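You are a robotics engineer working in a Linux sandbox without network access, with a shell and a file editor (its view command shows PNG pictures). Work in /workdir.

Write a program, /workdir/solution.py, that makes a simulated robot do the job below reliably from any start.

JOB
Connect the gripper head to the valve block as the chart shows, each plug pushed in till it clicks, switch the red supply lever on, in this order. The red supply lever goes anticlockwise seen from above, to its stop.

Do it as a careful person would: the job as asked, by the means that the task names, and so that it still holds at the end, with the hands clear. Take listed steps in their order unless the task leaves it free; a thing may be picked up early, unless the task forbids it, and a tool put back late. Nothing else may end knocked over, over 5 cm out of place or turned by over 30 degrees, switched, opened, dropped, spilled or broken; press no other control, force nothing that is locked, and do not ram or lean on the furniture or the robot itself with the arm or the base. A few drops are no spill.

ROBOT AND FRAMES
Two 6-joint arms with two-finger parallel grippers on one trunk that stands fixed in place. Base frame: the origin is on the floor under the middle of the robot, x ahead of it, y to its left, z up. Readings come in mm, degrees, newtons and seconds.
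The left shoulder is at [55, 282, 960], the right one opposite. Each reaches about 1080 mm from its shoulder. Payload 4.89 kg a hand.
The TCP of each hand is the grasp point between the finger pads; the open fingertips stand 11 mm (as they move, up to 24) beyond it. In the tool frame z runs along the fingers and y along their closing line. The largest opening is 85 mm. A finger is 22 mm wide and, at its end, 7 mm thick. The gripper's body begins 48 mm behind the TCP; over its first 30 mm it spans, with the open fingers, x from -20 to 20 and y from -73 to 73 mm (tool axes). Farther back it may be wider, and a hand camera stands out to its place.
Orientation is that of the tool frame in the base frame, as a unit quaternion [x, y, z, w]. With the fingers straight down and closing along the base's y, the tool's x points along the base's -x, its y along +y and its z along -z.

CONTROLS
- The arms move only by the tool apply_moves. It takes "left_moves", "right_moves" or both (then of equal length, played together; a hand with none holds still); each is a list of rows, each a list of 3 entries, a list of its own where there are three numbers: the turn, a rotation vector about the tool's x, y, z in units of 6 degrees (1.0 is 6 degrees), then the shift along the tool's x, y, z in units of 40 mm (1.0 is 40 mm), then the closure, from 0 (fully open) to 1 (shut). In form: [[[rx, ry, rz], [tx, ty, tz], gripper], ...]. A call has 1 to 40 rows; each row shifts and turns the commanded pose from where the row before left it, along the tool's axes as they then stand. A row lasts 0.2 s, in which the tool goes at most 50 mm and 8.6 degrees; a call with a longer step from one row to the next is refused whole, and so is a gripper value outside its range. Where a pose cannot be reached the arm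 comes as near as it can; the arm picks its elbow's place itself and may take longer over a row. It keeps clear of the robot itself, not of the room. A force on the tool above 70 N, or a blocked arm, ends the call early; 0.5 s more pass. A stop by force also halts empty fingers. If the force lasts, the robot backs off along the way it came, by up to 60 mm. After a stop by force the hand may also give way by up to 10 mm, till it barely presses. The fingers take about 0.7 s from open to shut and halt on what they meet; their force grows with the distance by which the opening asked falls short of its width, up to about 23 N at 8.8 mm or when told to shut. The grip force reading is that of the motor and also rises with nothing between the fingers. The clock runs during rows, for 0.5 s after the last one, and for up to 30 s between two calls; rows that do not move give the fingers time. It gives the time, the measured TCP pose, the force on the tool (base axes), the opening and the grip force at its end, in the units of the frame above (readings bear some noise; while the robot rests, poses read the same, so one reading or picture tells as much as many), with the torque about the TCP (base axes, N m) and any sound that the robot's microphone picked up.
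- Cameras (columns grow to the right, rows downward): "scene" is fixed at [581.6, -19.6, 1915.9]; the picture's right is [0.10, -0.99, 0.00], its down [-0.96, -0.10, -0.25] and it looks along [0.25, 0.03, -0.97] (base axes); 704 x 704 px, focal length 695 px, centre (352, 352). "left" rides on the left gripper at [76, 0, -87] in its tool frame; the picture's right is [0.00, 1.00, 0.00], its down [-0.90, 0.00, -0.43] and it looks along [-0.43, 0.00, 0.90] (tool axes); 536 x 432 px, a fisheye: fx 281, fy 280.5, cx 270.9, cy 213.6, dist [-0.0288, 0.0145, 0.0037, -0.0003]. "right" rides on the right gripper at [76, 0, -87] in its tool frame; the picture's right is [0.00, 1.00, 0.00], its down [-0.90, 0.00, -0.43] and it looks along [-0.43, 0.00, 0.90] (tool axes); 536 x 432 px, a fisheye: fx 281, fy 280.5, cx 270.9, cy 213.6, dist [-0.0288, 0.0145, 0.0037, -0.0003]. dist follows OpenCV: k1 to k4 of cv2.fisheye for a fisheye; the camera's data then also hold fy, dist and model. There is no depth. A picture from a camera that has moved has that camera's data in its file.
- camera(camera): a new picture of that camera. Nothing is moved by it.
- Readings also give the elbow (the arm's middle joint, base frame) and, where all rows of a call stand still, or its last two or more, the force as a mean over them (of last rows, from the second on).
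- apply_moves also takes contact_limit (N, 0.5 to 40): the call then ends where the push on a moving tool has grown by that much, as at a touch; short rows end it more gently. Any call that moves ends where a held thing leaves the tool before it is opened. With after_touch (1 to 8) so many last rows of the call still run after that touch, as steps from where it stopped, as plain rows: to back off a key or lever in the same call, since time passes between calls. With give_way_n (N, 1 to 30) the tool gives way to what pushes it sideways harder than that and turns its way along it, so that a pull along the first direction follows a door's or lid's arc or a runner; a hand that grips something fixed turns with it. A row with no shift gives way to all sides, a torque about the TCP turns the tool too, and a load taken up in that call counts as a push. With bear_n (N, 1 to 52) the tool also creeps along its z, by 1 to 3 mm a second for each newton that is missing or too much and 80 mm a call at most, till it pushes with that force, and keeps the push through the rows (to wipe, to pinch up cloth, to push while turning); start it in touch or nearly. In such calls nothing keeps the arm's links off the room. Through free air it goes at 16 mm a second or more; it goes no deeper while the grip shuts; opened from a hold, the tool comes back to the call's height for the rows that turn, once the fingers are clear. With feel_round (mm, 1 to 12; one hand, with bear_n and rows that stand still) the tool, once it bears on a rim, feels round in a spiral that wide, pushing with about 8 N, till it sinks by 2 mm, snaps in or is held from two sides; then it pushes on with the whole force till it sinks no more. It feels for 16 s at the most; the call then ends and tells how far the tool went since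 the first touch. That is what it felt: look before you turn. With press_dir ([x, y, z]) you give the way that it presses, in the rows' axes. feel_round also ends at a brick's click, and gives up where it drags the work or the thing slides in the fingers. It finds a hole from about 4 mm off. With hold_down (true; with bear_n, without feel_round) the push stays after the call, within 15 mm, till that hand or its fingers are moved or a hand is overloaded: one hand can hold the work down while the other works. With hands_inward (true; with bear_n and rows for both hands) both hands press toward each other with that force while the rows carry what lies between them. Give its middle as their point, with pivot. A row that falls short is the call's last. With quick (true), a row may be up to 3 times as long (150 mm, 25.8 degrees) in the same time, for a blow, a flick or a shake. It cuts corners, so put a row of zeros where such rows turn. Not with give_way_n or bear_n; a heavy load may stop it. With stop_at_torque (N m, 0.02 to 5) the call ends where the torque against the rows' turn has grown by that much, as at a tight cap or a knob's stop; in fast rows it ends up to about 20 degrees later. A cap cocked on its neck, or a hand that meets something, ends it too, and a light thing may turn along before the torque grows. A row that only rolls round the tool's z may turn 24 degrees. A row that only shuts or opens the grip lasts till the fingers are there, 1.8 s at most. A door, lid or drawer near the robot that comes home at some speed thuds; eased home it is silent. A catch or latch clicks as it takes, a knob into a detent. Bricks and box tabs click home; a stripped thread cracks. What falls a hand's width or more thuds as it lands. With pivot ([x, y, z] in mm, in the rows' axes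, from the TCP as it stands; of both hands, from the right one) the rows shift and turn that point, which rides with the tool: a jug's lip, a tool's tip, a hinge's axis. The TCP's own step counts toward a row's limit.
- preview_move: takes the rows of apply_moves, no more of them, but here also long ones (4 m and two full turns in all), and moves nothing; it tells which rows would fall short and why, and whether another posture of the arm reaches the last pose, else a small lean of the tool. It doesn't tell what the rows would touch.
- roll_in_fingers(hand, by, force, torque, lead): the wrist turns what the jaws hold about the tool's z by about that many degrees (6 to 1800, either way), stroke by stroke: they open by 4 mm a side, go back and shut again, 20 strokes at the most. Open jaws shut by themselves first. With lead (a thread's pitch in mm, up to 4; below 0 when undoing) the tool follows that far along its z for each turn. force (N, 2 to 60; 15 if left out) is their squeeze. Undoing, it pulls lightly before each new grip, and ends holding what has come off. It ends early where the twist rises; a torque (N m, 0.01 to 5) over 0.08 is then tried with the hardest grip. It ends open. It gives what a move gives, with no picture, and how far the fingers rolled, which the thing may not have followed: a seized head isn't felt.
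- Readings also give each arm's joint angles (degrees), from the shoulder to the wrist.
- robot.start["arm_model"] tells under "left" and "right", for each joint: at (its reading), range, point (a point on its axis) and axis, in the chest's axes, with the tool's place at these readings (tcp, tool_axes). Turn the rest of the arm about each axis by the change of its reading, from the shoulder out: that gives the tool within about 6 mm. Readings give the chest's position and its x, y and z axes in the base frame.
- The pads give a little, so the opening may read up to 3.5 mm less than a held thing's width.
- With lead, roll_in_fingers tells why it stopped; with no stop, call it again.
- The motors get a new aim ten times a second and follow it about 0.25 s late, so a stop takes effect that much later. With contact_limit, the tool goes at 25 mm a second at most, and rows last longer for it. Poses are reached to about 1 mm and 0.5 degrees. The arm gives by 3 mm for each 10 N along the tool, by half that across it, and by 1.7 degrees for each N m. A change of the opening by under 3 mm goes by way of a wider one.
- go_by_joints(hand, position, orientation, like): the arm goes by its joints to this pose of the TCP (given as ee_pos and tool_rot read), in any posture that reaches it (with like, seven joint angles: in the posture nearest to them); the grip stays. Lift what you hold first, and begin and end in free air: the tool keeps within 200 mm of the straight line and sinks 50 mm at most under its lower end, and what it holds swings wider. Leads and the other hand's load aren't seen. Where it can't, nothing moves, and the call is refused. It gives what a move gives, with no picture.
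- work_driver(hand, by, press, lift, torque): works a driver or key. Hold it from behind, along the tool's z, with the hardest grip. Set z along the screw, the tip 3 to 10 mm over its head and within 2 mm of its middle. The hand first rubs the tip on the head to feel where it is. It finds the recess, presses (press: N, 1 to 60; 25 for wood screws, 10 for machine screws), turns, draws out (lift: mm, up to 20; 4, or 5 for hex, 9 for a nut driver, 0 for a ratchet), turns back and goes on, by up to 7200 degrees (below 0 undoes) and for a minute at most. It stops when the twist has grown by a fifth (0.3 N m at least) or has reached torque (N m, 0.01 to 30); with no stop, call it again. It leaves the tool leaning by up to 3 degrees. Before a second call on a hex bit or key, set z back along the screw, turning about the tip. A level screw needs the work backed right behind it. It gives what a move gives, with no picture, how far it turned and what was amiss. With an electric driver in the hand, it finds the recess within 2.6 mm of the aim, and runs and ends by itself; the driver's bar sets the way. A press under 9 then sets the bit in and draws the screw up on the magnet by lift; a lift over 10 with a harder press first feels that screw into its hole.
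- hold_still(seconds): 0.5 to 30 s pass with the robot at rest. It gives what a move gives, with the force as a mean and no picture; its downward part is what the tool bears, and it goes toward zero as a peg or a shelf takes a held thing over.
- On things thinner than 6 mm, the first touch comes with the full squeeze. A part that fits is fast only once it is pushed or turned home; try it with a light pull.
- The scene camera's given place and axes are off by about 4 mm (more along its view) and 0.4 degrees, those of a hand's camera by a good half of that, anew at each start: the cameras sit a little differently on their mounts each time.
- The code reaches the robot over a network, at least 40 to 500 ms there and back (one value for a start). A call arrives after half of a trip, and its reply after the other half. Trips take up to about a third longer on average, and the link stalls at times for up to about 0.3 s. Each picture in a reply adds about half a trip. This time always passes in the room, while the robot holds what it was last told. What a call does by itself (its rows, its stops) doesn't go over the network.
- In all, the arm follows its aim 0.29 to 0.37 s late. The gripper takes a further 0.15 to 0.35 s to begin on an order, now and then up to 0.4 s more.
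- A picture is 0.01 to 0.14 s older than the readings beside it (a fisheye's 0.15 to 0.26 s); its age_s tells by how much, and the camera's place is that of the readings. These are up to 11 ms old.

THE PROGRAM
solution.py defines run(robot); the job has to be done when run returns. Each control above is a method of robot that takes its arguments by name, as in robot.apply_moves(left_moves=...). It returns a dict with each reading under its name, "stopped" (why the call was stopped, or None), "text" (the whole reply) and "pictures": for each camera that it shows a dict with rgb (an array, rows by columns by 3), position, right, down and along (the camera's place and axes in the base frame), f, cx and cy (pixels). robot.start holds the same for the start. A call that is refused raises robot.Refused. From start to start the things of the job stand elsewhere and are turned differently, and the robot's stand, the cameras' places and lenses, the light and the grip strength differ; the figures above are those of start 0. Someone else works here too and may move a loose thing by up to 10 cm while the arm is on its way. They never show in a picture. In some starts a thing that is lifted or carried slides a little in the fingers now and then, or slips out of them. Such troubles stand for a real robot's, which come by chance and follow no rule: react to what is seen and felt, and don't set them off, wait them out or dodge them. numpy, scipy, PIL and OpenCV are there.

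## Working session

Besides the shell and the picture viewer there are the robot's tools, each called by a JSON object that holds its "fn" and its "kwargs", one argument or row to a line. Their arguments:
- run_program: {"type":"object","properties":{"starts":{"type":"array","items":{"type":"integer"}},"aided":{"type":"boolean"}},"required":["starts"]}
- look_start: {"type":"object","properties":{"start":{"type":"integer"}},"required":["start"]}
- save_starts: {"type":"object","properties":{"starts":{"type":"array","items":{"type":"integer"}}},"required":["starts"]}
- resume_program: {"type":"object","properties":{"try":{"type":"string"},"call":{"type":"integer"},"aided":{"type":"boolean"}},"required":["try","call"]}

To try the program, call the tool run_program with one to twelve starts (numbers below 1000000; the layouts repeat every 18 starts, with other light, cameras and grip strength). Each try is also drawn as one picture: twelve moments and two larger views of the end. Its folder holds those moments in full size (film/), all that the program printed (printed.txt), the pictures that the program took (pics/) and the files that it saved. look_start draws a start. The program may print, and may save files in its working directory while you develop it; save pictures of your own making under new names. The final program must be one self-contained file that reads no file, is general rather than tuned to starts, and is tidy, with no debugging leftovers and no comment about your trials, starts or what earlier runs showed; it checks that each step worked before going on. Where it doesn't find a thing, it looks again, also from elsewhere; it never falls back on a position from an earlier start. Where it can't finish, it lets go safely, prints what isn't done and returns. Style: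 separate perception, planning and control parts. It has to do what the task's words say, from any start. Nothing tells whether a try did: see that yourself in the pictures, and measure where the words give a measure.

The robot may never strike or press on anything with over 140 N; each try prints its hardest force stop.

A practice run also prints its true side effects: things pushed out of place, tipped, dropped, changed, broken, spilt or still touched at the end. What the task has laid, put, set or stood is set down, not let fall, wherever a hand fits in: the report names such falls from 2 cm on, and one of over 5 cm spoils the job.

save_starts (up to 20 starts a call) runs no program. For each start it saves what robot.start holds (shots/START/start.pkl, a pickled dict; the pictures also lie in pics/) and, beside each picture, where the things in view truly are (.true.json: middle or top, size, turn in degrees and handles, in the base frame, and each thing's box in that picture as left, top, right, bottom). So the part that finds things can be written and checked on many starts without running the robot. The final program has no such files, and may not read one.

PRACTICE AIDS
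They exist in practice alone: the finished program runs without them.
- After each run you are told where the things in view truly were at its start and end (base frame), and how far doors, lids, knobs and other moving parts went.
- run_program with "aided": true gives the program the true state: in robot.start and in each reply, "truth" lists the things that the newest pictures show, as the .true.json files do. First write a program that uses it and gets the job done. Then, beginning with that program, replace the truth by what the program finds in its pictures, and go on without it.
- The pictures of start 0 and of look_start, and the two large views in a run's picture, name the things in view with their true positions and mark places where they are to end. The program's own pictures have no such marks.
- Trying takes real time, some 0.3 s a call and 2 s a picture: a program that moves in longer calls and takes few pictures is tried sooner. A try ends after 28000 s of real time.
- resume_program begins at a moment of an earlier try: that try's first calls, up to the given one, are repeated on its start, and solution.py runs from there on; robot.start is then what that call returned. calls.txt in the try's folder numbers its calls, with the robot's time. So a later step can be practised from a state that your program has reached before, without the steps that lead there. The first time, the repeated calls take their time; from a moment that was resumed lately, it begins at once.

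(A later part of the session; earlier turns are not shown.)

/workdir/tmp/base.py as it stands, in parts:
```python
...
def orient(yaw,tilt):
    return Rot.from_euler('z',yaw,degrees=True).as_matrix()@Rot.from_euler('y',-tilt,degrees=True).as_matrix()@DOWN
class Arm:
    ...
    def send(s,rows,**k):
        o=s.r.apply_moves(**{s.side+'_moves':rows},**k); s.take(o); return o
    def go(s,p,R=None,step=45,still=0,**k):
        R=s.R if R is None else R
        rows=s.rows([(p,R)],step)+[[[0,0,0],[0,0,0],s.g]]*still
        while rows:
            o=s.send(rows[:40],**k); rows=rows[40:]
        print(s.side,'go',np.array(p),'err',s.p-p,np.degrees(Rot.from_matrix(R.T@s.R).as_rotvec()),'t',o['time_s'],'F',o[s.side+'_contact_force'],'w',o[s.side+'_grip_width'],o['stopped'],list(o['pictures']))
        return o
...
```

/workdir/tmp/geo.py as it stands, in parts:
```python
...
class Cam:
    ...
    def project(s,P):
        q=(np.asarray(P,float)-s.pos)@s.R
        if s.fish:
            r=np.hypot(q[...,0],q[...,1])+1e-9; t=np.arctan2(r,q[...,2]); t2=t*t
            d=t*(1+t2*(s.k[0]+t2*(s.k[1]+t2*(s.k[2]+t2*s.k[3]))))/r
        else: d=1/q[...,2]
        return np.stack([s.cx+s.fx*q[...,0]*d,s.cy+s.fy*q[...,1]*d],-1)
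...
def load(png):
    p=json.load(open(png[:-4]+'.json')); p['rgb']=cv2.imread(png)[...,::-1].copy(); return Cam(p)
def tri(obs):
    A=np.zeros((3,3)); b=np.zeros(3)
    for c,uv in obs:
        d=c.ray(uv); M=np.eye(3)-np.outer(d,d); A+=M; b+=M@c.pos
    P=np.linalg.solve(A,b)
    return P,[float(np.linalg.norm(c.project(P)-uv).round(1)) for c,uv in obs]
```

View /workdir/runs/002_start0/film.png

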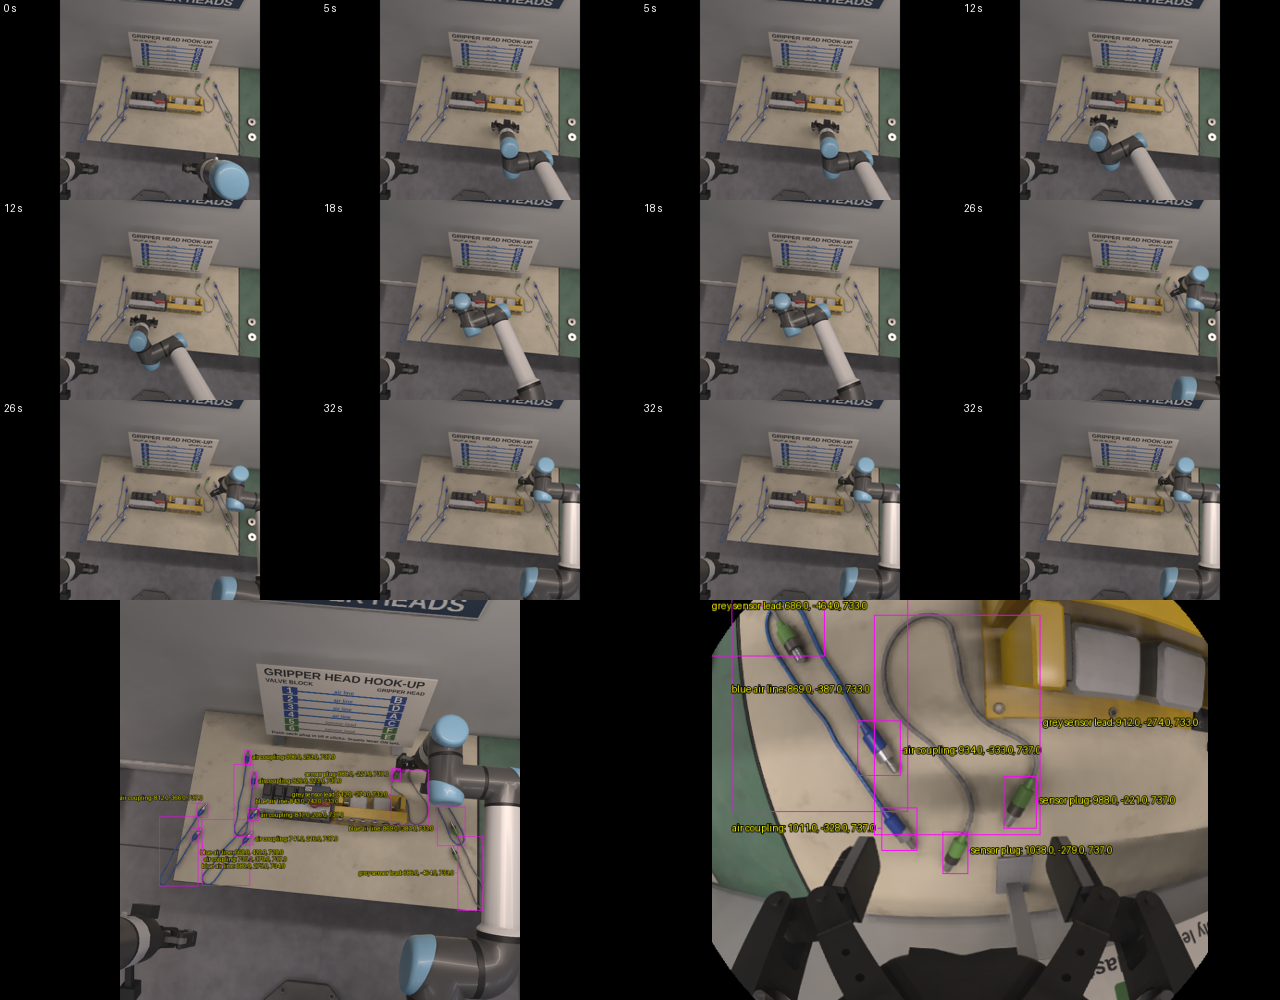

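```bash
cd /workdir; cat > tmp/sheet.py <<'E'
import sys,cv2,numpy as np
def sheet(files,out,cols=3,scale=1.0,rot=True):
    ims=[]
    for f in files:
        im=cv2.imread(f)
        if rot and 'scene' not in f and im.shape[0]==432: im=im[::-1,::-1].copy()
        im=cv2.resize(im,None,fx=scale,fy=scale,interpolation=cv2.INTER_CUBIC if scale>1 else cv2.INTER_AREA)
        cv2.putText(im,f.split('/')[-1][:-4],(5,18),0,.6,(0,255,255),2); ims.append(im)
    h=max(i.shape[0] for i in ims); w=max(i.shape[1] for i in ims)
    ims=[cv2.copyMakeBorder(i,0,h-i.shape[0],0,w-i.shape[1],0) for i in ims]
    while len(ims)%cols: ims.append(np.zeros_like(ims[0]))
    cv2.imwrite(out,np.vstack([np.hstack(ims[i:i+cols]) for i in range(0,len(ims),cols)]))
if __name__=='__main__':
    sheet(sys.argv[3:],'/workdir/tmp/s.png',int(sys.argv[1]),float(sys.argv[2]))
E
python3 tmp/sheet.py 3 1 $(ls runs/002_start0/pics/*right.png | tail -12)
```

```text
(no output)
```

View /workdir/tmp/s.png

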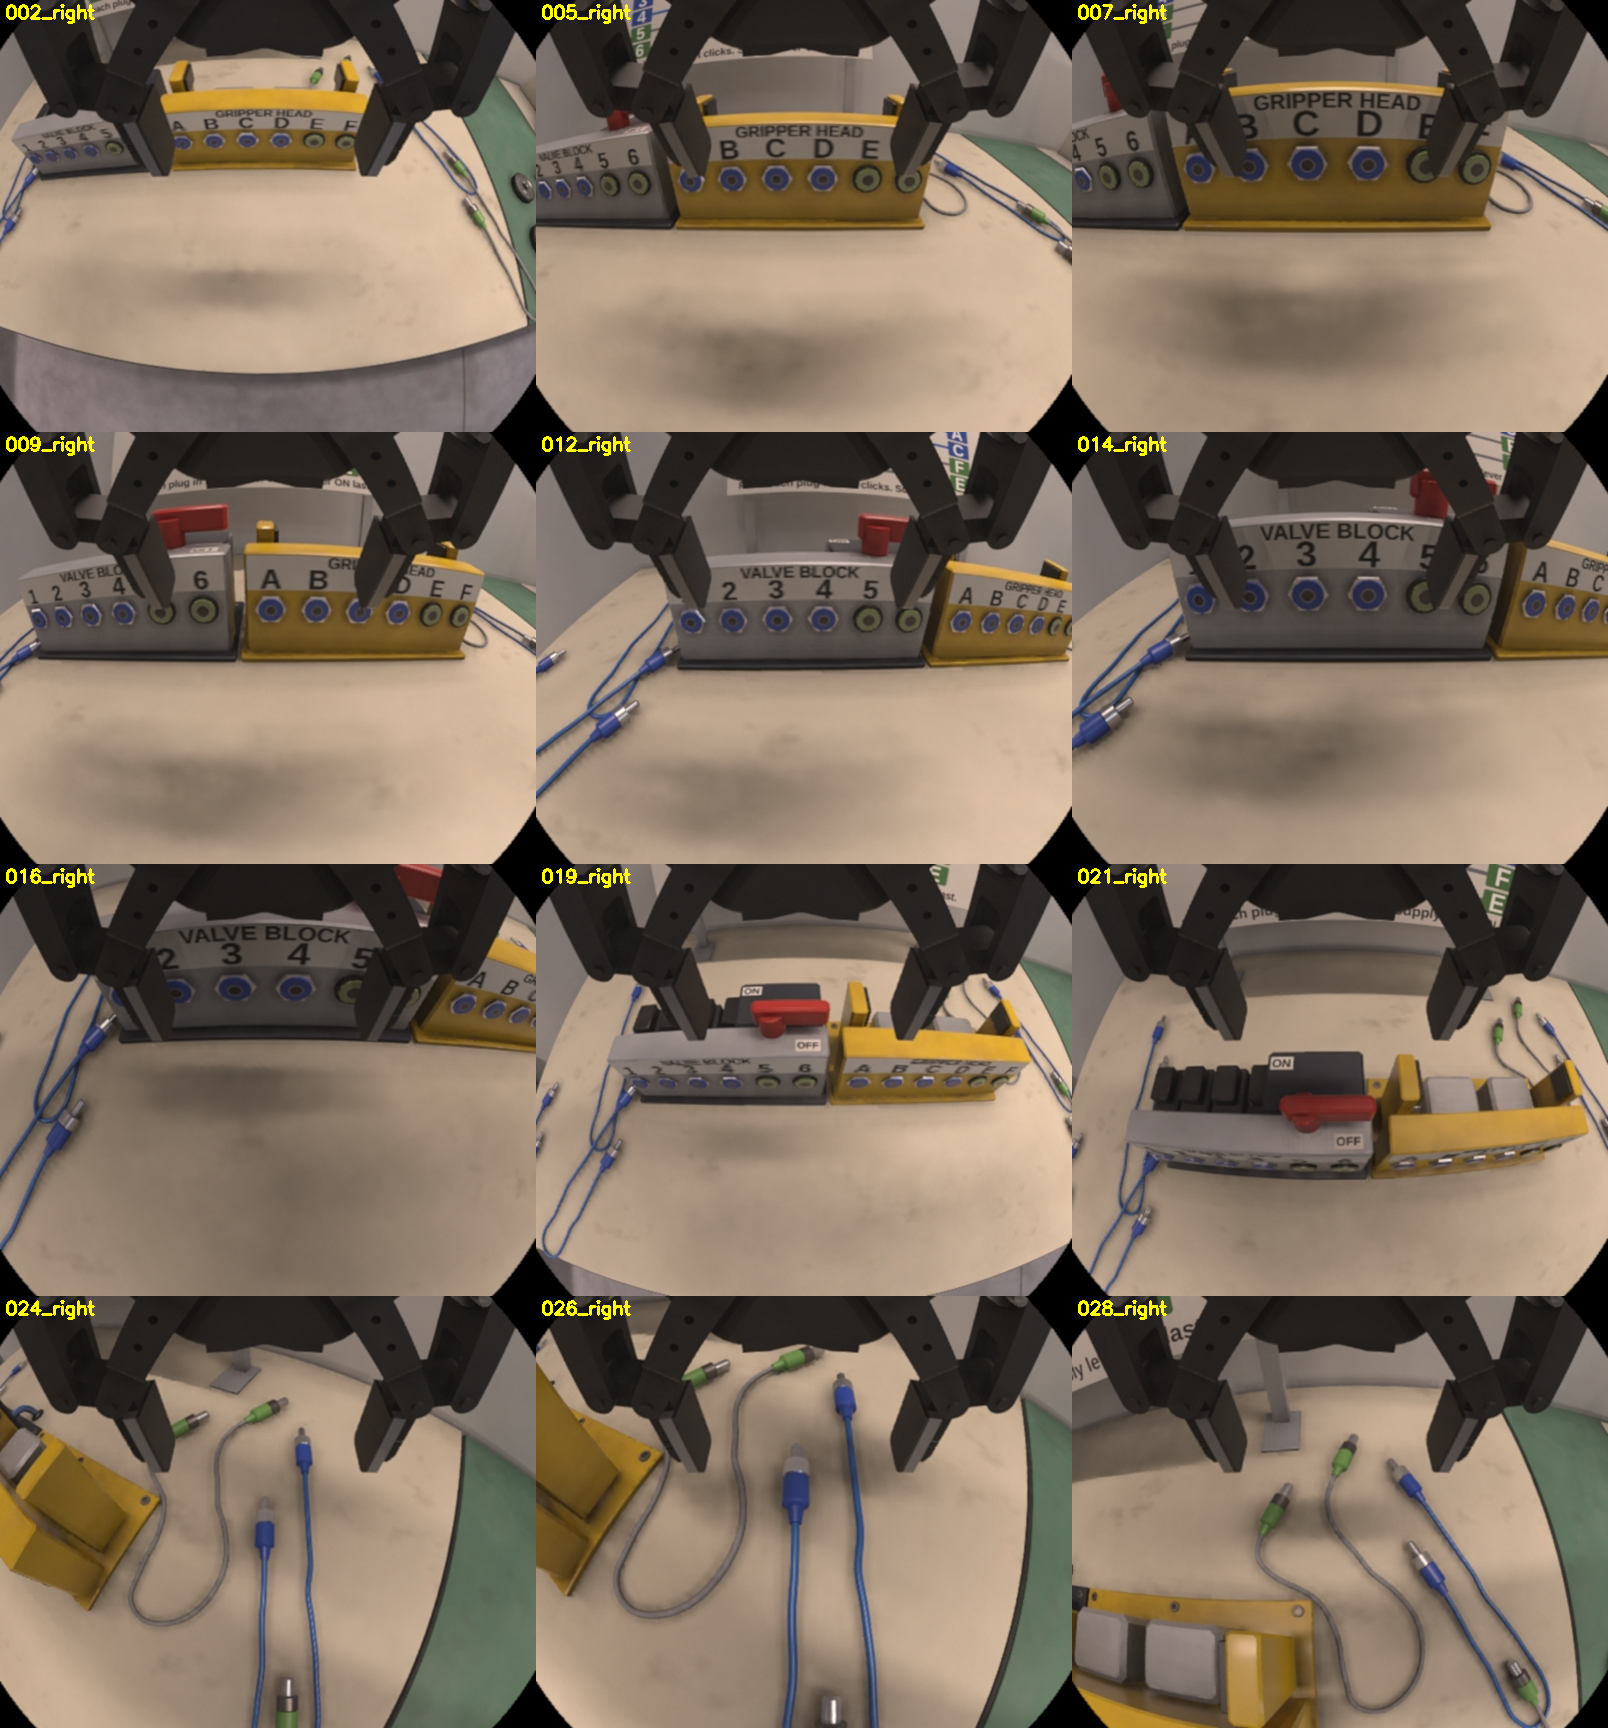

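```bash
cd /workdir/tmp; cat > t1.py <<'E'
from geo import *
np.set_printoptions(precision=2,suppress=True,linewidth=200)
D='../runs/002_start0/pics/'
cams={n:load(D+f'{n:03d}_right.png') for n in [2,5,7,9,12,14,16,19,21,24,26,28]}
# rectified views on the plane x=const
def face(c,x,y0,y1,z0,z1,s=4):
    Y,Z=np.meshgrid(np.arange(y0,y1,-1/s),np.arange(z0,z1,-1/s))
    uv=c.project(np.stack([np.full_like(Y,x),Y,Z],-1)).astype(np.float32)
    return cv2.remap(c.rgb,uv[...,0],uv[...,1],cv2.INTER_CUBIC)[...,::-1]
def blobs(c):
    f=c.rgb.astype(float)+1
    b=(f[...,2]/f[...,0]>1.25)&(f[...,2]>45)
    b=cv2.morphologyEx(b.astype(np.uint8),cv2.MORPH_CLOSE,np.ones((3,3)))
    cs,_=cv2.findContours(b,cv2.RETR_EXTERNAL,cv2.CHAIN_APPROX_NONE)
    out=[]
    for k in cs:
        if len(k)>20:
            e=cv2.fitEllipse(k)
            if e[1][0]/e[1][1]>.55 and cv2.contourArea(k)>.9*np.pi/4*e[1][0]*e[1][1]: out.append(np.array(e[0]))
    return out
B={n:blobs(c) for n,c in cams.items()}
for y in [166,132,98,64,-55,-89,-123,-157]:
    P=np.array([820,y,783.]); obs=[]
    for n in [2,5,7,9,12,14,16]:
        uv=cams[n].project(P)
        d=[np.linalg.norm(b-uv) for b in B[n]]
        if d and min(d)<12: obs.append((cams[n],B[n][np.argmin(d)]))
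    if len(obs)>1: print(y,*tri(obs))
cv2.imwrite('z.png',np.vstack([face(cams[n],820,200,-260,860,720,3) for n in [9,12,5]]))
E
python3 t1.py
```

```text
(no output)
```

View /workdir/tmp/z.png

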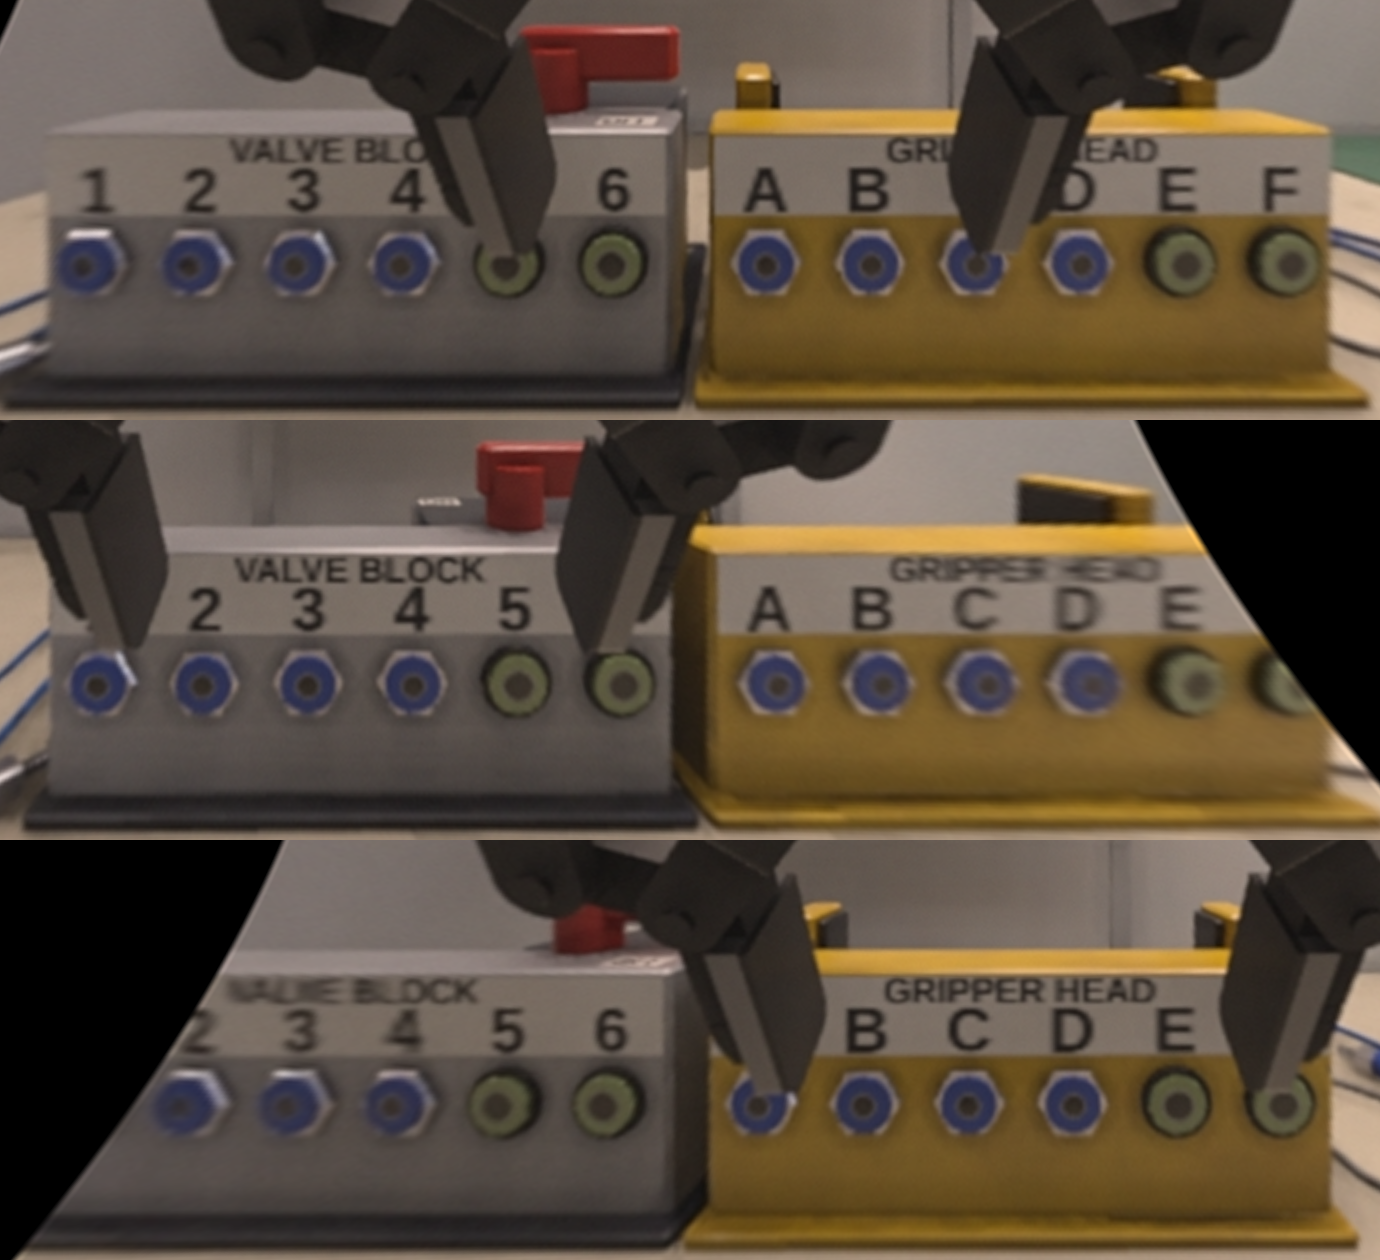

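```bash
cd /workdir/tmp; cat > t1.py <<'E'
from geo import *
from scipy.optimize import least_squares
import copy
np.set_printoptions(precision=2,suppress=True,linewidth=200)
D='../runs/002_start0/pics/'
cams={n:load(D+f'{n:03d}_right.png') for n in [2,5,7,9,12,14,16,19,21,24,26,28]}
def patch(c,P,s=4,h=14):
    Y,Z=np.meshgrid(P[1]-np.arange(-h*s,h*s+1)/s,P[2]-np.arange(-h*s,h*s+1)/s)
    W=np.stack([np.full_like(Y,P[0]),Y,Z],-1)
    uv=c.project(W).astype(np.float32)
    return cv2.remap(c.rgb,uv[...,0],uv[...,1],cv2.INTER_CUBIC).astype(np.float32),W
ys=[166,132,98,63,28,-6,-55,-90,-124,-158,-192,-226]
obs=[];tiles=[]
for n in [2,5,7,9,12,14,16,19]:
    row=[]
    for i,y in enumerate(ys):
        p,W=patch(cams[n],[817,y,772.5])
        g=(p[...,2]-p[...,0]) if i%6<4 else (p[...,1]-.5*p[...,0]-.5*p[...,2])*2
        yy,xx=np.mgrid[-36:37,-36:37]/4; r=np.hypot(xx,yy)
        T=cv2.GaussianBlur(((r>(3.7 if i%6<4 else 4.5))&(r<8.5)).astype(np.float32),(0,0),3)
        m=cv2.matchTemplate(g,T,cv2.TM_CCOEFF_NORMED); _,sc,_,(a,b)=cv2.minMaxLoc(m)
        t=np.clip(p[...,::-1]*1.5,0,255).astype(np.uint8).copy()
        if sc>.8:
            obs.append((n,i,cams[n].project(W[b+36,a+36]))); cv2.circle(t,(a+36,b+36),16,(0,0,255))
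        row.append(t)
    tiles.append(np.hstack(row))
cv2.imwrite('z.png',np.vstack(tiles))
def res(x):
    out=[]
    for n,i,uv in obs:
        c=copy.copy(cams[n]); c.pos=c.pos+c.R@x[:3]; c.R=c.R@Rot.from_rotvec(np.radians(x[3:6])).as_matrix()
        out.append(c.project(x[6+3*i:9+3*i])-uv)
    return np.r_[np.concatenate(out),x[:3]/2*.3,x[3:6]/.25*.3]
x0=np.r_[np.zeros(6),np.array([[817,y,772] for y in ys]).ravel()]
r=least_squares(res,x0,loss='soft_l1',f_scale=.5)
print(r.x[:6]);print(r.x[6:].reshape(-1,3)); print(np.diff(r.x[7::3]))
for n in cams:
    e=[r.fun[2*k:2*k+2] for k,o in enumerate(obs) if o[0]==n]
    if e: print(n,len(e),np.mean(e,0),np.std(e,0))
E
python3 t1.py
```

```text
[-0.07  0.51 -1.6  -0.03 -0.05  0.12]
[[ 814.3   165.24  775.92]
 [ 813.68  130.52  776.28]
 [ 813.87   96.73  776.11]
 [ 814.09   62.66  776.11]
 [ 805.19   24.23  768.98]
 [ 811.34   -3.32  778.72]
 [ 814.32  -55.27  775.99]
 [ 814.36  -89.5   775.87]
 [ 814.24 -123.47  775.94]
 [ 814.26 -157.48  775.83]
 [ 819.6  -187.89  772.53]
 [ 797.75 -198.08  792.66]]
[-34.72 -33.79 -34.07 -38.43 -27.54 -51.96 -34.23 -33.97 -34.01 -30.41 -10.2 ]
2 4 [-0.03  0.01] [0.04 0.07]
5 3 [-0.01  0.05] [0.07 0.04]
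7 2 [ 0.06 -0.06] [0.07 0.02]
9 7 [-0.01 -0.01] [0.03 0.05]
12 7 [ 0.07 -0.03] [0.08 0.1 ]
14 6 [-0.06  0.04] [0.05 0.12]
```

View /workdir/tmp/z.png

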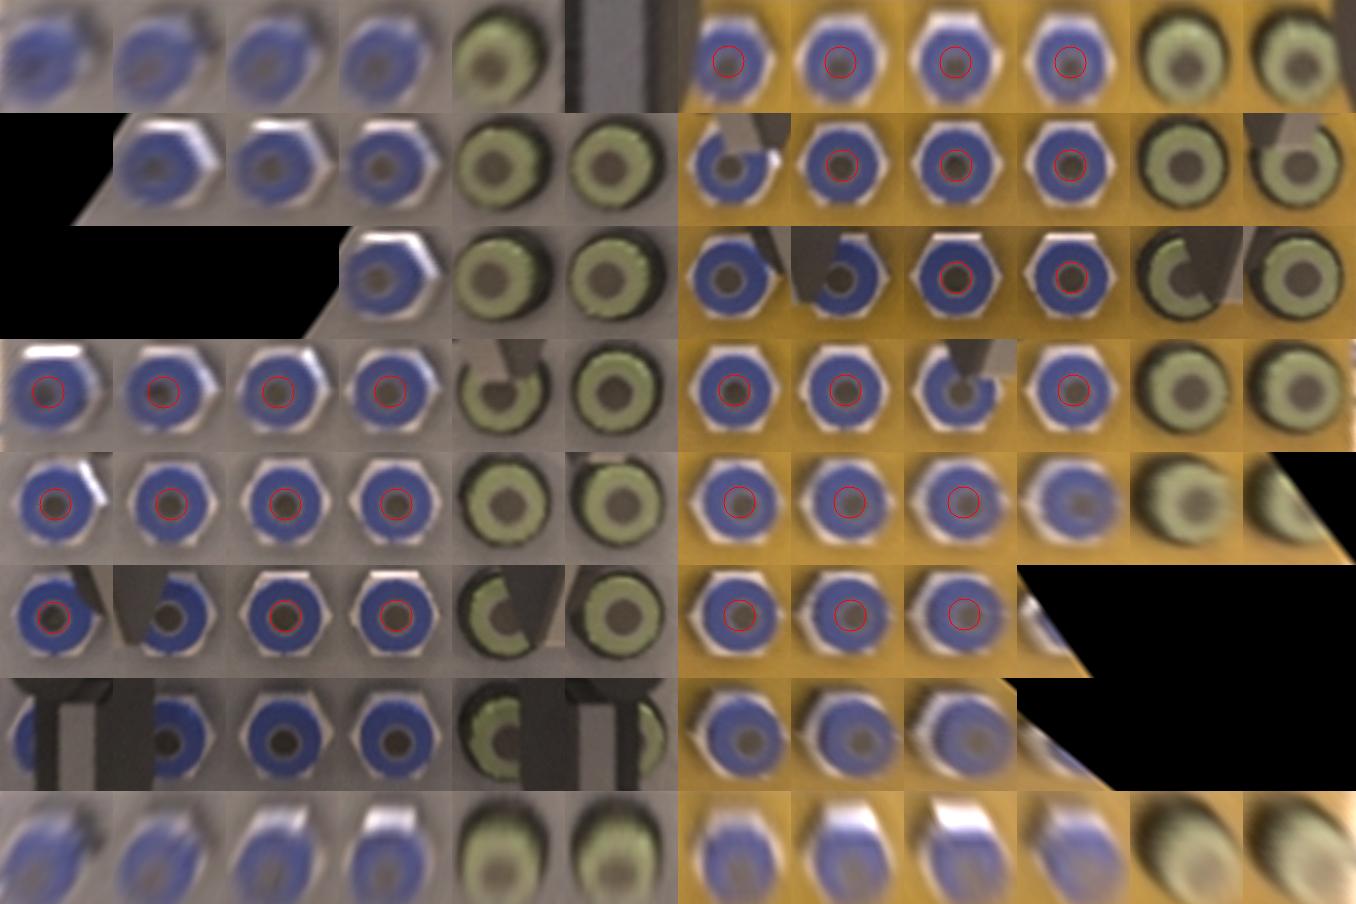

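```bash
cd /workdir; cat tmp/base.py - > solution.py <<'E'
def run(robot):
    L,R=Arm(robot,'left'),Arm(robot,'right')
    def show(tag,o): print(tag,o['right_ee_pos'],o['right_tool_rot'],o['right_contact_force'],o['right_wrist_torque'],o['right_grip_width'],o['right_gripper_force'],o['time_s'],o['stopped'],[l for l in o['text'].split('\n') if not l.startswith(('left','right','chest','time'))])
    yaw=28; ax=np.array([np.cos(np.radians(yaw)),np.sin(np.radians(yaw)),0])
    S=orient(yaw,20)
    c=np.array([934,-333,737.])
    grip=c-ax*10
    tcp=grip-S[:,2]*17.5
    R.go(tcp+[0,0,100],S)
    show('a',R.send([[[0,0,0],[0,0,0],0]]*3))
    show('a',R.send([[[0,0,0],[0,0,0],0]]*3))
    R.go(tcp+[0,0,100],S,still=2)
    R.grip(1); robot.camera(camera='right')
    R.grip(.8); robot.camera(camera='right')
    R.grip(.6)
    R.go(tcp+[0,0,40],S,still=2); robot.camera(camera='right')
    R.go(tcp+[0,0,10],S,still=2)
    R.go(tcp,S,still=2,contact_limit=5); show('down',R.o); robot.camera(camera='right')
    R.grip(1); show('shut',R.o); robot.camera(camera='right')
    R.go(tcp+[0,0,60],S,step=20); robot.camera(camera='right')
    R.go([760,-300,850],orient(10,20),step=25); robot.camera(camera='scene')
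    S=orient(0,20)
    port=np.array([814.2,-123.5,775])
    pre=port-[34+15,0,0]-S[:,2]*17.5
    R.go(pre+[0,0,40],S,step=25)
    R.go(pre,S,step=25,still=2); R.go(pre,S,still=2); robot.camera(camera='right'); robot.camera(camera='scene')
    R.go(pre+[10,0,0],S,still=2); robot.camera(camera='right')
    for i in range(14):
        o=R.send([[[0,0,0],list(R.R.T@np.array([2.,0,0])/40),1]]+[[[0,0,0],[0,0,0],1]]*2); show('push',o)
        if np.linalg.norm(o['right_contact_force'])>30: break
    robot.camera(camera='right')
    R.grip(.68); show('open',R.o)
    R.go(R.p-S[:,2]*60,S); robot.camera(camera='right')
    R.go([600,-300,1000],S); robot.camera(camera='scene')
E
```

```text
(no output)
```

{"fn": "run_program", "kwargs": {
  "starts": [0]
}}

```text
start 0: the program ran to its end; ended at 75 s after 47 calls; force stops 0; side effects: none; picture: runs/003_start0/film.png
truly, at the start (base frame, mm): blue air line middle [668.0, 420.0, 728.0]; air coupling middle [812.0, 366.0, 737.0], turned -117.0 degrees; air coupling middle [735.0, 370.0, 737.0], turned -117.0 degrees; blue air line middle [843.0, 243.0, 733.0]; air coupling middle [996.0, 253.0, 737.0], turned -91.0 degrees; air coupling middle [926.0, 223.0, 737.0], turned -91.0 degrees; blue air line middle [680.0, 275.0, 734.0]; air coupling middle [817.0, 206.0, 737.0], turned -122.0 degrees; air coupling middle [741.0, 216.0, 737.0], turned -121.0 degrees; blue air line middle [869.0, -387.0, 733.0]; air coupling middle [934.0, -333.0, 737.0], turned -62.0 degrees; air coupling middle [1011.0, -328.0, 737.0], turned -62.0 degrees; grey sensor lead middle [912.0, -274.0, 733.0]; sensor plug middle [988.0, -221.0, 737.0], turned -115.0 degrees; sensor plug middle [1038.0, -279.0, 737.0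], turned -115.0 degrees; grey sensor lead middle [686.0, -464.0, 733.0]
truly, at the end (base frame, mm): blue air line middle [668.0, 420.0, 728.0]; air coupling middle [812.0, 366.0, 737.0], turned -117.0 degrees; air coupling middle [735.0, 370.0, 737.0], turned -117.0 degrees; blue air line middle [843.0, 243.0, 733.0]; air coupling middle [996.0, 253.0, 737.0], turned -91.0 degrees; air coupling middle [926.0, 223.0, 737.0], turned -91.0 degrees; blue air line middle [680.0, 275.0, 734.0]; air coupling middle [817.0, 206.0, 737.0], turned -122.0 degrees; air coupling middle [741.0, 216.0, 737.0], turned -121.0 degrees; blue air line middle [787.0, -240.0, 740.0]; air coupling middle [795.0, -123.0, 774.0], turned -89.0 degrees; air coupling middle [955.0, -330.0, 737.0], turned -111.0 degrees; grey sensor lead middle [910.0, -271.0, 733.0]; sensor plug middle [988.0, -221.0, 737.0], turned -115.0 degrees; sensor plug middle [1038.0, -279.0, 737.0], turned -115.0 degrees; grey sensor lead middle [703.0, -395.0, 733.0]
ght go [ 759.21 -123.5   831.44] err [-0.01  2.5  -0.34] [ 0.34 -0.04 -0.06] t 34.0 F [0.9, -0.3, -0.5] w 13.9 None []
right go [ 759.21 -123.5   791.44] err [ 1.79 -1.7  -0.14] [-0.09 -0.15  0.13] t 35.9 F [-0.6, -0.1, -1.4] w 13.9 None []
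right go [ 759.21 -123.5   791.44] err [-0.31  0.2  -0.04] [-0.09 -0.15  0.13] t 37.6 F [0.0, 0.0, -1.0] w 13.9 None []
right go [ 769.21 -123.5   791.44] err [-0.21  0.5  -0.74] [-0.04  0.42 -0.23] t 40.6 F [-0.9, 0.7, -0.2] w 13.9 None []
push [771.0, -122.9, 790.6] [-0.002, 0.985, 0.0, 0.17] [-0.5, -0.1, -0.6] [0.02, -0.02, 0.0] 13.9 22.2 43.0 None []
push [772.4, -122.6, 791.4] [-0.002, 0.986, 0.0, 0.169] [-3.1, 0.7, -0.4] [0.03, 0.08, 0.0] 13.9 23.1 44.7 None []
push [772.5, -122.7, 791.6] [-0.003, 0.986, 0.001, 0.168] [-7.3, 1.4, 0.8] [0.07, 0.13, 0.03] 13.9 22.6 46.5 None []
push [772.6, -122.8, 791.6] [-0.003, 0.986, 0.0, 0.165] [-13.7, -0.2, 1.2] [0.01, 0.23, 0.05] 13.9 22.4 48.3 None []
push [773.7, -122.8, 789.6] [-0.003, 0.987, 0.0, 0.162] [-14.6, -0.2, 0.0] [-0.02, 0.31, -0.02] 13.9 23.0 50.0 None []
push [776.5, -122.5, 789.4] [-0.003, 0.987, 0.0, 0.161] [-16.7, -1.0, -1.5] [-0.03, 0.32, -0.05] 13.9 22.6 51.7 None []
push [776.7, -122.4, 789.5] [-0.003, 0.987, 0.001, 0.161] [-17.5, 0.4, -1.4] [-0.03, 0.41, -0.01] 13.9 22.6 53.5 None []
push [779.5, -122.6, 788.5] [-0.002, 0.987, 0.0, 0.16] [-18.1, -1.6, -0.9] [-0.04, 0.41, -0.04] 13.9 22.2 55.2 None []
push [780.3, -122.8, 789.1] [-0.003, 0.987, 0.0, 0.158] [-23.1, 0.2, -1.6] [-0.01, 0.47, 0.03] 13.9 23.2 56.9 None []
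push [786.3, -123.2, 791.9] [-0.003, 0.986, 0.0, 0.166] [-11.9, 0.0, 1.4] [0.0, 0.21, 0.02] 13.9 22.8 58.5 None []
push [786.4, -123.0, 791.9] [-0.002, 0.987, -0.001, 0.163] [-15.9, -2.2, 2.2] [-0.01, 0.24, -0.1] 13.9 22.3 60.3 None []
push [786.7, -123.0, 791.7] [-0.003, 0.987, 0.0, 0.162] [-18.3, 0.0, 2.0] [-0.02, 0.31, -0.02] 13.9 22.8 62.0 None []
push [787.4, -123.2, 791.3] [-0.002, 0.987, 0.0, 0.16] [-22.6, -1.7, 2.0] [0.0, 0.48, -0.05] 13.9 22.6 63.8 None []
push [788.1, -123.0, 791.0] [-0.001, 0.987, -0.001, 0.158] [-26.1, -1.7, 1.6] [-0.02, 0.53, -0.08] 13.7 22.5 65.6 None []
grip 0.68 27.5 0.1 68.8
open [788.0, -123.1, 790.9] [-0.002, 0.988, 0.0, 0.153] [0.3, 0.6, 0.1] [0.01, -0.01, 0.01] 27.5 0.1 68.8 None []
right go [ 767.48 -123.1   847.28] err [6.92 0.1  0.52] [ 0.04 -2.26  0.23] t 70.4 F [0.5, -0.2, -0.2] w 27.5 None []
right go [ 600 -300 1000] err [ 0.3 -0.5  0.4] [-0.13 -0.17 -0.09] t 73.7 F [0.0, -0.4, 0.6] w 27.5 None []
```

```bash
cd /workdir; d=$(ls -d runs/* | tail -1); cat $d/printed.txt;  python3 tmp/sheet.py 3 1 $(ls $d/pics/*right.png | tail -n +2) $(ls $d/pics/*scene.png | tail -n +2)
```

```text
right go [ 919.89 -340.5   853.44] err [0.11 0.   2.66] [-0.42  0.31  0.11] t 3.6 F [0.2, -0.2, 0.8] w 85.3 None []
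a [920.1, -340.6, 855.6] [-0.237, 0.956, 0.044, 0.166] [-0.1, 0.0, 0.0] [0.0, 0.01, 0.01] 85.3 0.0 5.3 None []
a [920.1, -340.6, 855.6] [-0.237, 0.956, 0.044, 0.166] [0.6, 0.1, 0.5] [0.0, -0.02, -0.01] 85.3 0.0 7.1 None []
right go [ 919.89 -340.5   853.44] err [-0.09  0.1  -1.14] [ 0.24 -0.12 -0.14] t 8.8 F [-0.5, -0.1, 0.6] w 85.3 None []
grip 1 0.0 16.7 11.1
grip 0.8 16.9 0.0 13.8
grip 0.6 34.0 0.0 16.2
right go [ 919.89 -340.5   793.44] err [-0.59  1.1  -0.24] [ 0.24 -0.12 -0.14] t 18.1 F [-0.5, 0.5, -0.1] w 34.0 None []
right go [ 919.89 -340.5   763.44] err [ 0.61  0.3  -1.04] [-0.26  0.22  0.2 ] t 20.4 F [-0.2, -0.9, 0.9] w 34.0 None []
right go [ 919.89 -340.5   753.44] err [-0.89  0.3   1.96] [-0.01 -0.42  0.01] t 22.3 F [-2.1, 0.6, 3.7] w 34.0 None []
down [919.0, -340.2, 755.4] [-0.238, 0.955, 0.043, 0.172] [-2.1, 0.6, 3.7] [0.02, 0.01, 0.01] 34.0 0.0 22.3 None []
grip 1 13.9 22.6 25.0
shut [919.0, -340.7, 756.5] [-0.238, 0.955, 0.042, 0.17] [-0.6, -0.1, 5.6] [0.04, 0.05, 0.0] 13.9 22.6 25.0 None []
right go [ 919.89 -340.5   813.44] err [-0.29 -1.1  -3.84] [ 0.02 -0.07  0.01] t 27.4 F [-0.1, -0.7, -0.5] w 13.9 None []
right go [ 760 -300  850] err [ 0.1 -1.2  0.7] [-0.24  0.09 -0.09] t 30.6 F [0.6, -0.2, -1.2] w 13.9 None []
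right go [ 759.21 -123.5   831.44] err [-0.01  2.5  -0.34] [ 0.34 -0.04 -0.06] t 34.0 F [0.9, -0.3, -0.5] w 13.9 None []
right go [ 759.21 -123.5   791.44] err [ 1.79 -1.7  -0.14] [-0.09 -0.15  0.13] t 35.9 F [-0.6, -0.1, -1.4] w 13.9 None []
right go [ 759.21 -123.5   791.44] err [-0.31  0.2  -0.04] [-0.09 -0.15  0.13] t 37.6 F [0.0, 0.0, -1.0] w 13.9 None []
right go [ 769.21 -123.5   791.44] err [-0.21  0.5  -0.74] [-0.04  0.42 -0.23] t 40.6 F [-0.9, 0.7, -0.2] w 13.9 None []
push [771.0, -122.9, 790.6] [-0.002, 0.985, 0.0, 0.17] [-0.5, -0.1, -0.6] [0.02, -0.02, 0.0] 13.9 22.2 43.0 None []
push [772.4, -122.6, 791.4] [-0.002, 0.986, 0.0, 0.169] [-3.1, 0.7, -0.4] [0.03, 0.08, 0.0] 13.9 23.1 44.7 None []
push [772.5, -122.7, 791.6] [-0.003, 0.986, 0.001, 0.168] [-7.3, 1.4, 0.8] [0.07, 0.13, 0.03] 13.9 22.6 46.5 None []
push [772.6, -122.8, 791.6] [-0.003, 0.986, 0.0, 0.165] [-13.7, -0.2, 1.2] [0.01, 0.23, 0.05] 13.9 22.4 48.3 None []
push [773.7, -122.8, 789.6] [-0.003, 0.987, 0.0, 0.162] [-14.6, -0.2, 0.0] [-0.02, 0.31, -0.02] 13.9 23.0 50.0 None []
push [776.5, -122.5, 789.4] [-0.003, 0.987, 0.0, 0.161] [-16.7, -1.0, -1.5] [-0.03, 0.32, -0.05] 13.9 22.6 51.7 None []
push [776.7, -122.4, 789.5] [-0.003, 0.987, 0.001, 0.161] [-17.5, 0.4, -1.4] [-0.03, 0.41, -0.01] 13.9 22.6 53.5 None []
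push [779.5, -122.6, 788.5] [-0.002, 0.987, 0.0, 0.16] [-18.1, -1.6, -0.9] [-0.04, 0.41, -0.04] 13.9 22.2 55.2 None []
push [780.3, -122.8, 789.1] [-0.003, 0.987, 0.0, 0.158] [-23.1, 0.2, -1.6] [-0.01, 0.47, 0.03] 13.9 23.2 56.9 None []
push [786.3, -123.2, 791.9] [-0.003, 0.986, 0.0, 0.166] [-11.9, 0.0, 1.4] [0.0, 0.21, 0.02] 13.9 22.8 58.5 None []
push [786.4, -123.0, 791.9] [-0.002, 0.987, -0.001, 0.163] [-15.9, -2.2, 2.2] [-0.01, 0.24, -0.1] 13.9 22.3 60.3 None []
push [786.7, -123.0, 791.7] [-0.003, 0.987, 0.0, 0.162] [-18.3, 0.0, 2.0] [-0.02, 0.31, -0.02] 13.9 22.8 62.0 None []
push [787.4, -123.2, 791.3] [-0.002, 0.987, 0.0, 0.16] [-22.6, -1.7, 2.0] [0.0, 0.48, -0.05] 13.9 22.6 63.8 None []
push [788.1, -123.0, 791.0] [-0.001, 0.987, -0.001, 0.158] [-26.1, -1.7, 1.6] [-0.02, 0.53, -0.08] 13.7 22.5 65.6 None []
grip 0.68 27.5 0.1 68.8
open [788.0, -123.1, 790.9] [-0.002, 0.988, 0.0, 0.153] [0.3, 0.6, 0.1] [0.01, -0.01, 0.01] 27.5 0.1 68.8 None []
right go [ 767.48 -123.1   847.28] err [6.92 0.1  0.52] [ 0.04 -2.26  0.23] t 70.4 F [0.5, -0.2, -0.2] w 27.5 None []
right go [ 600 -300 1000] err [ 0.3 -0.5  0.4] [-0.13 -0.17 -0.09] t 73.7 F [0.0, -0.4, 0.6] w 27.5 None []
```

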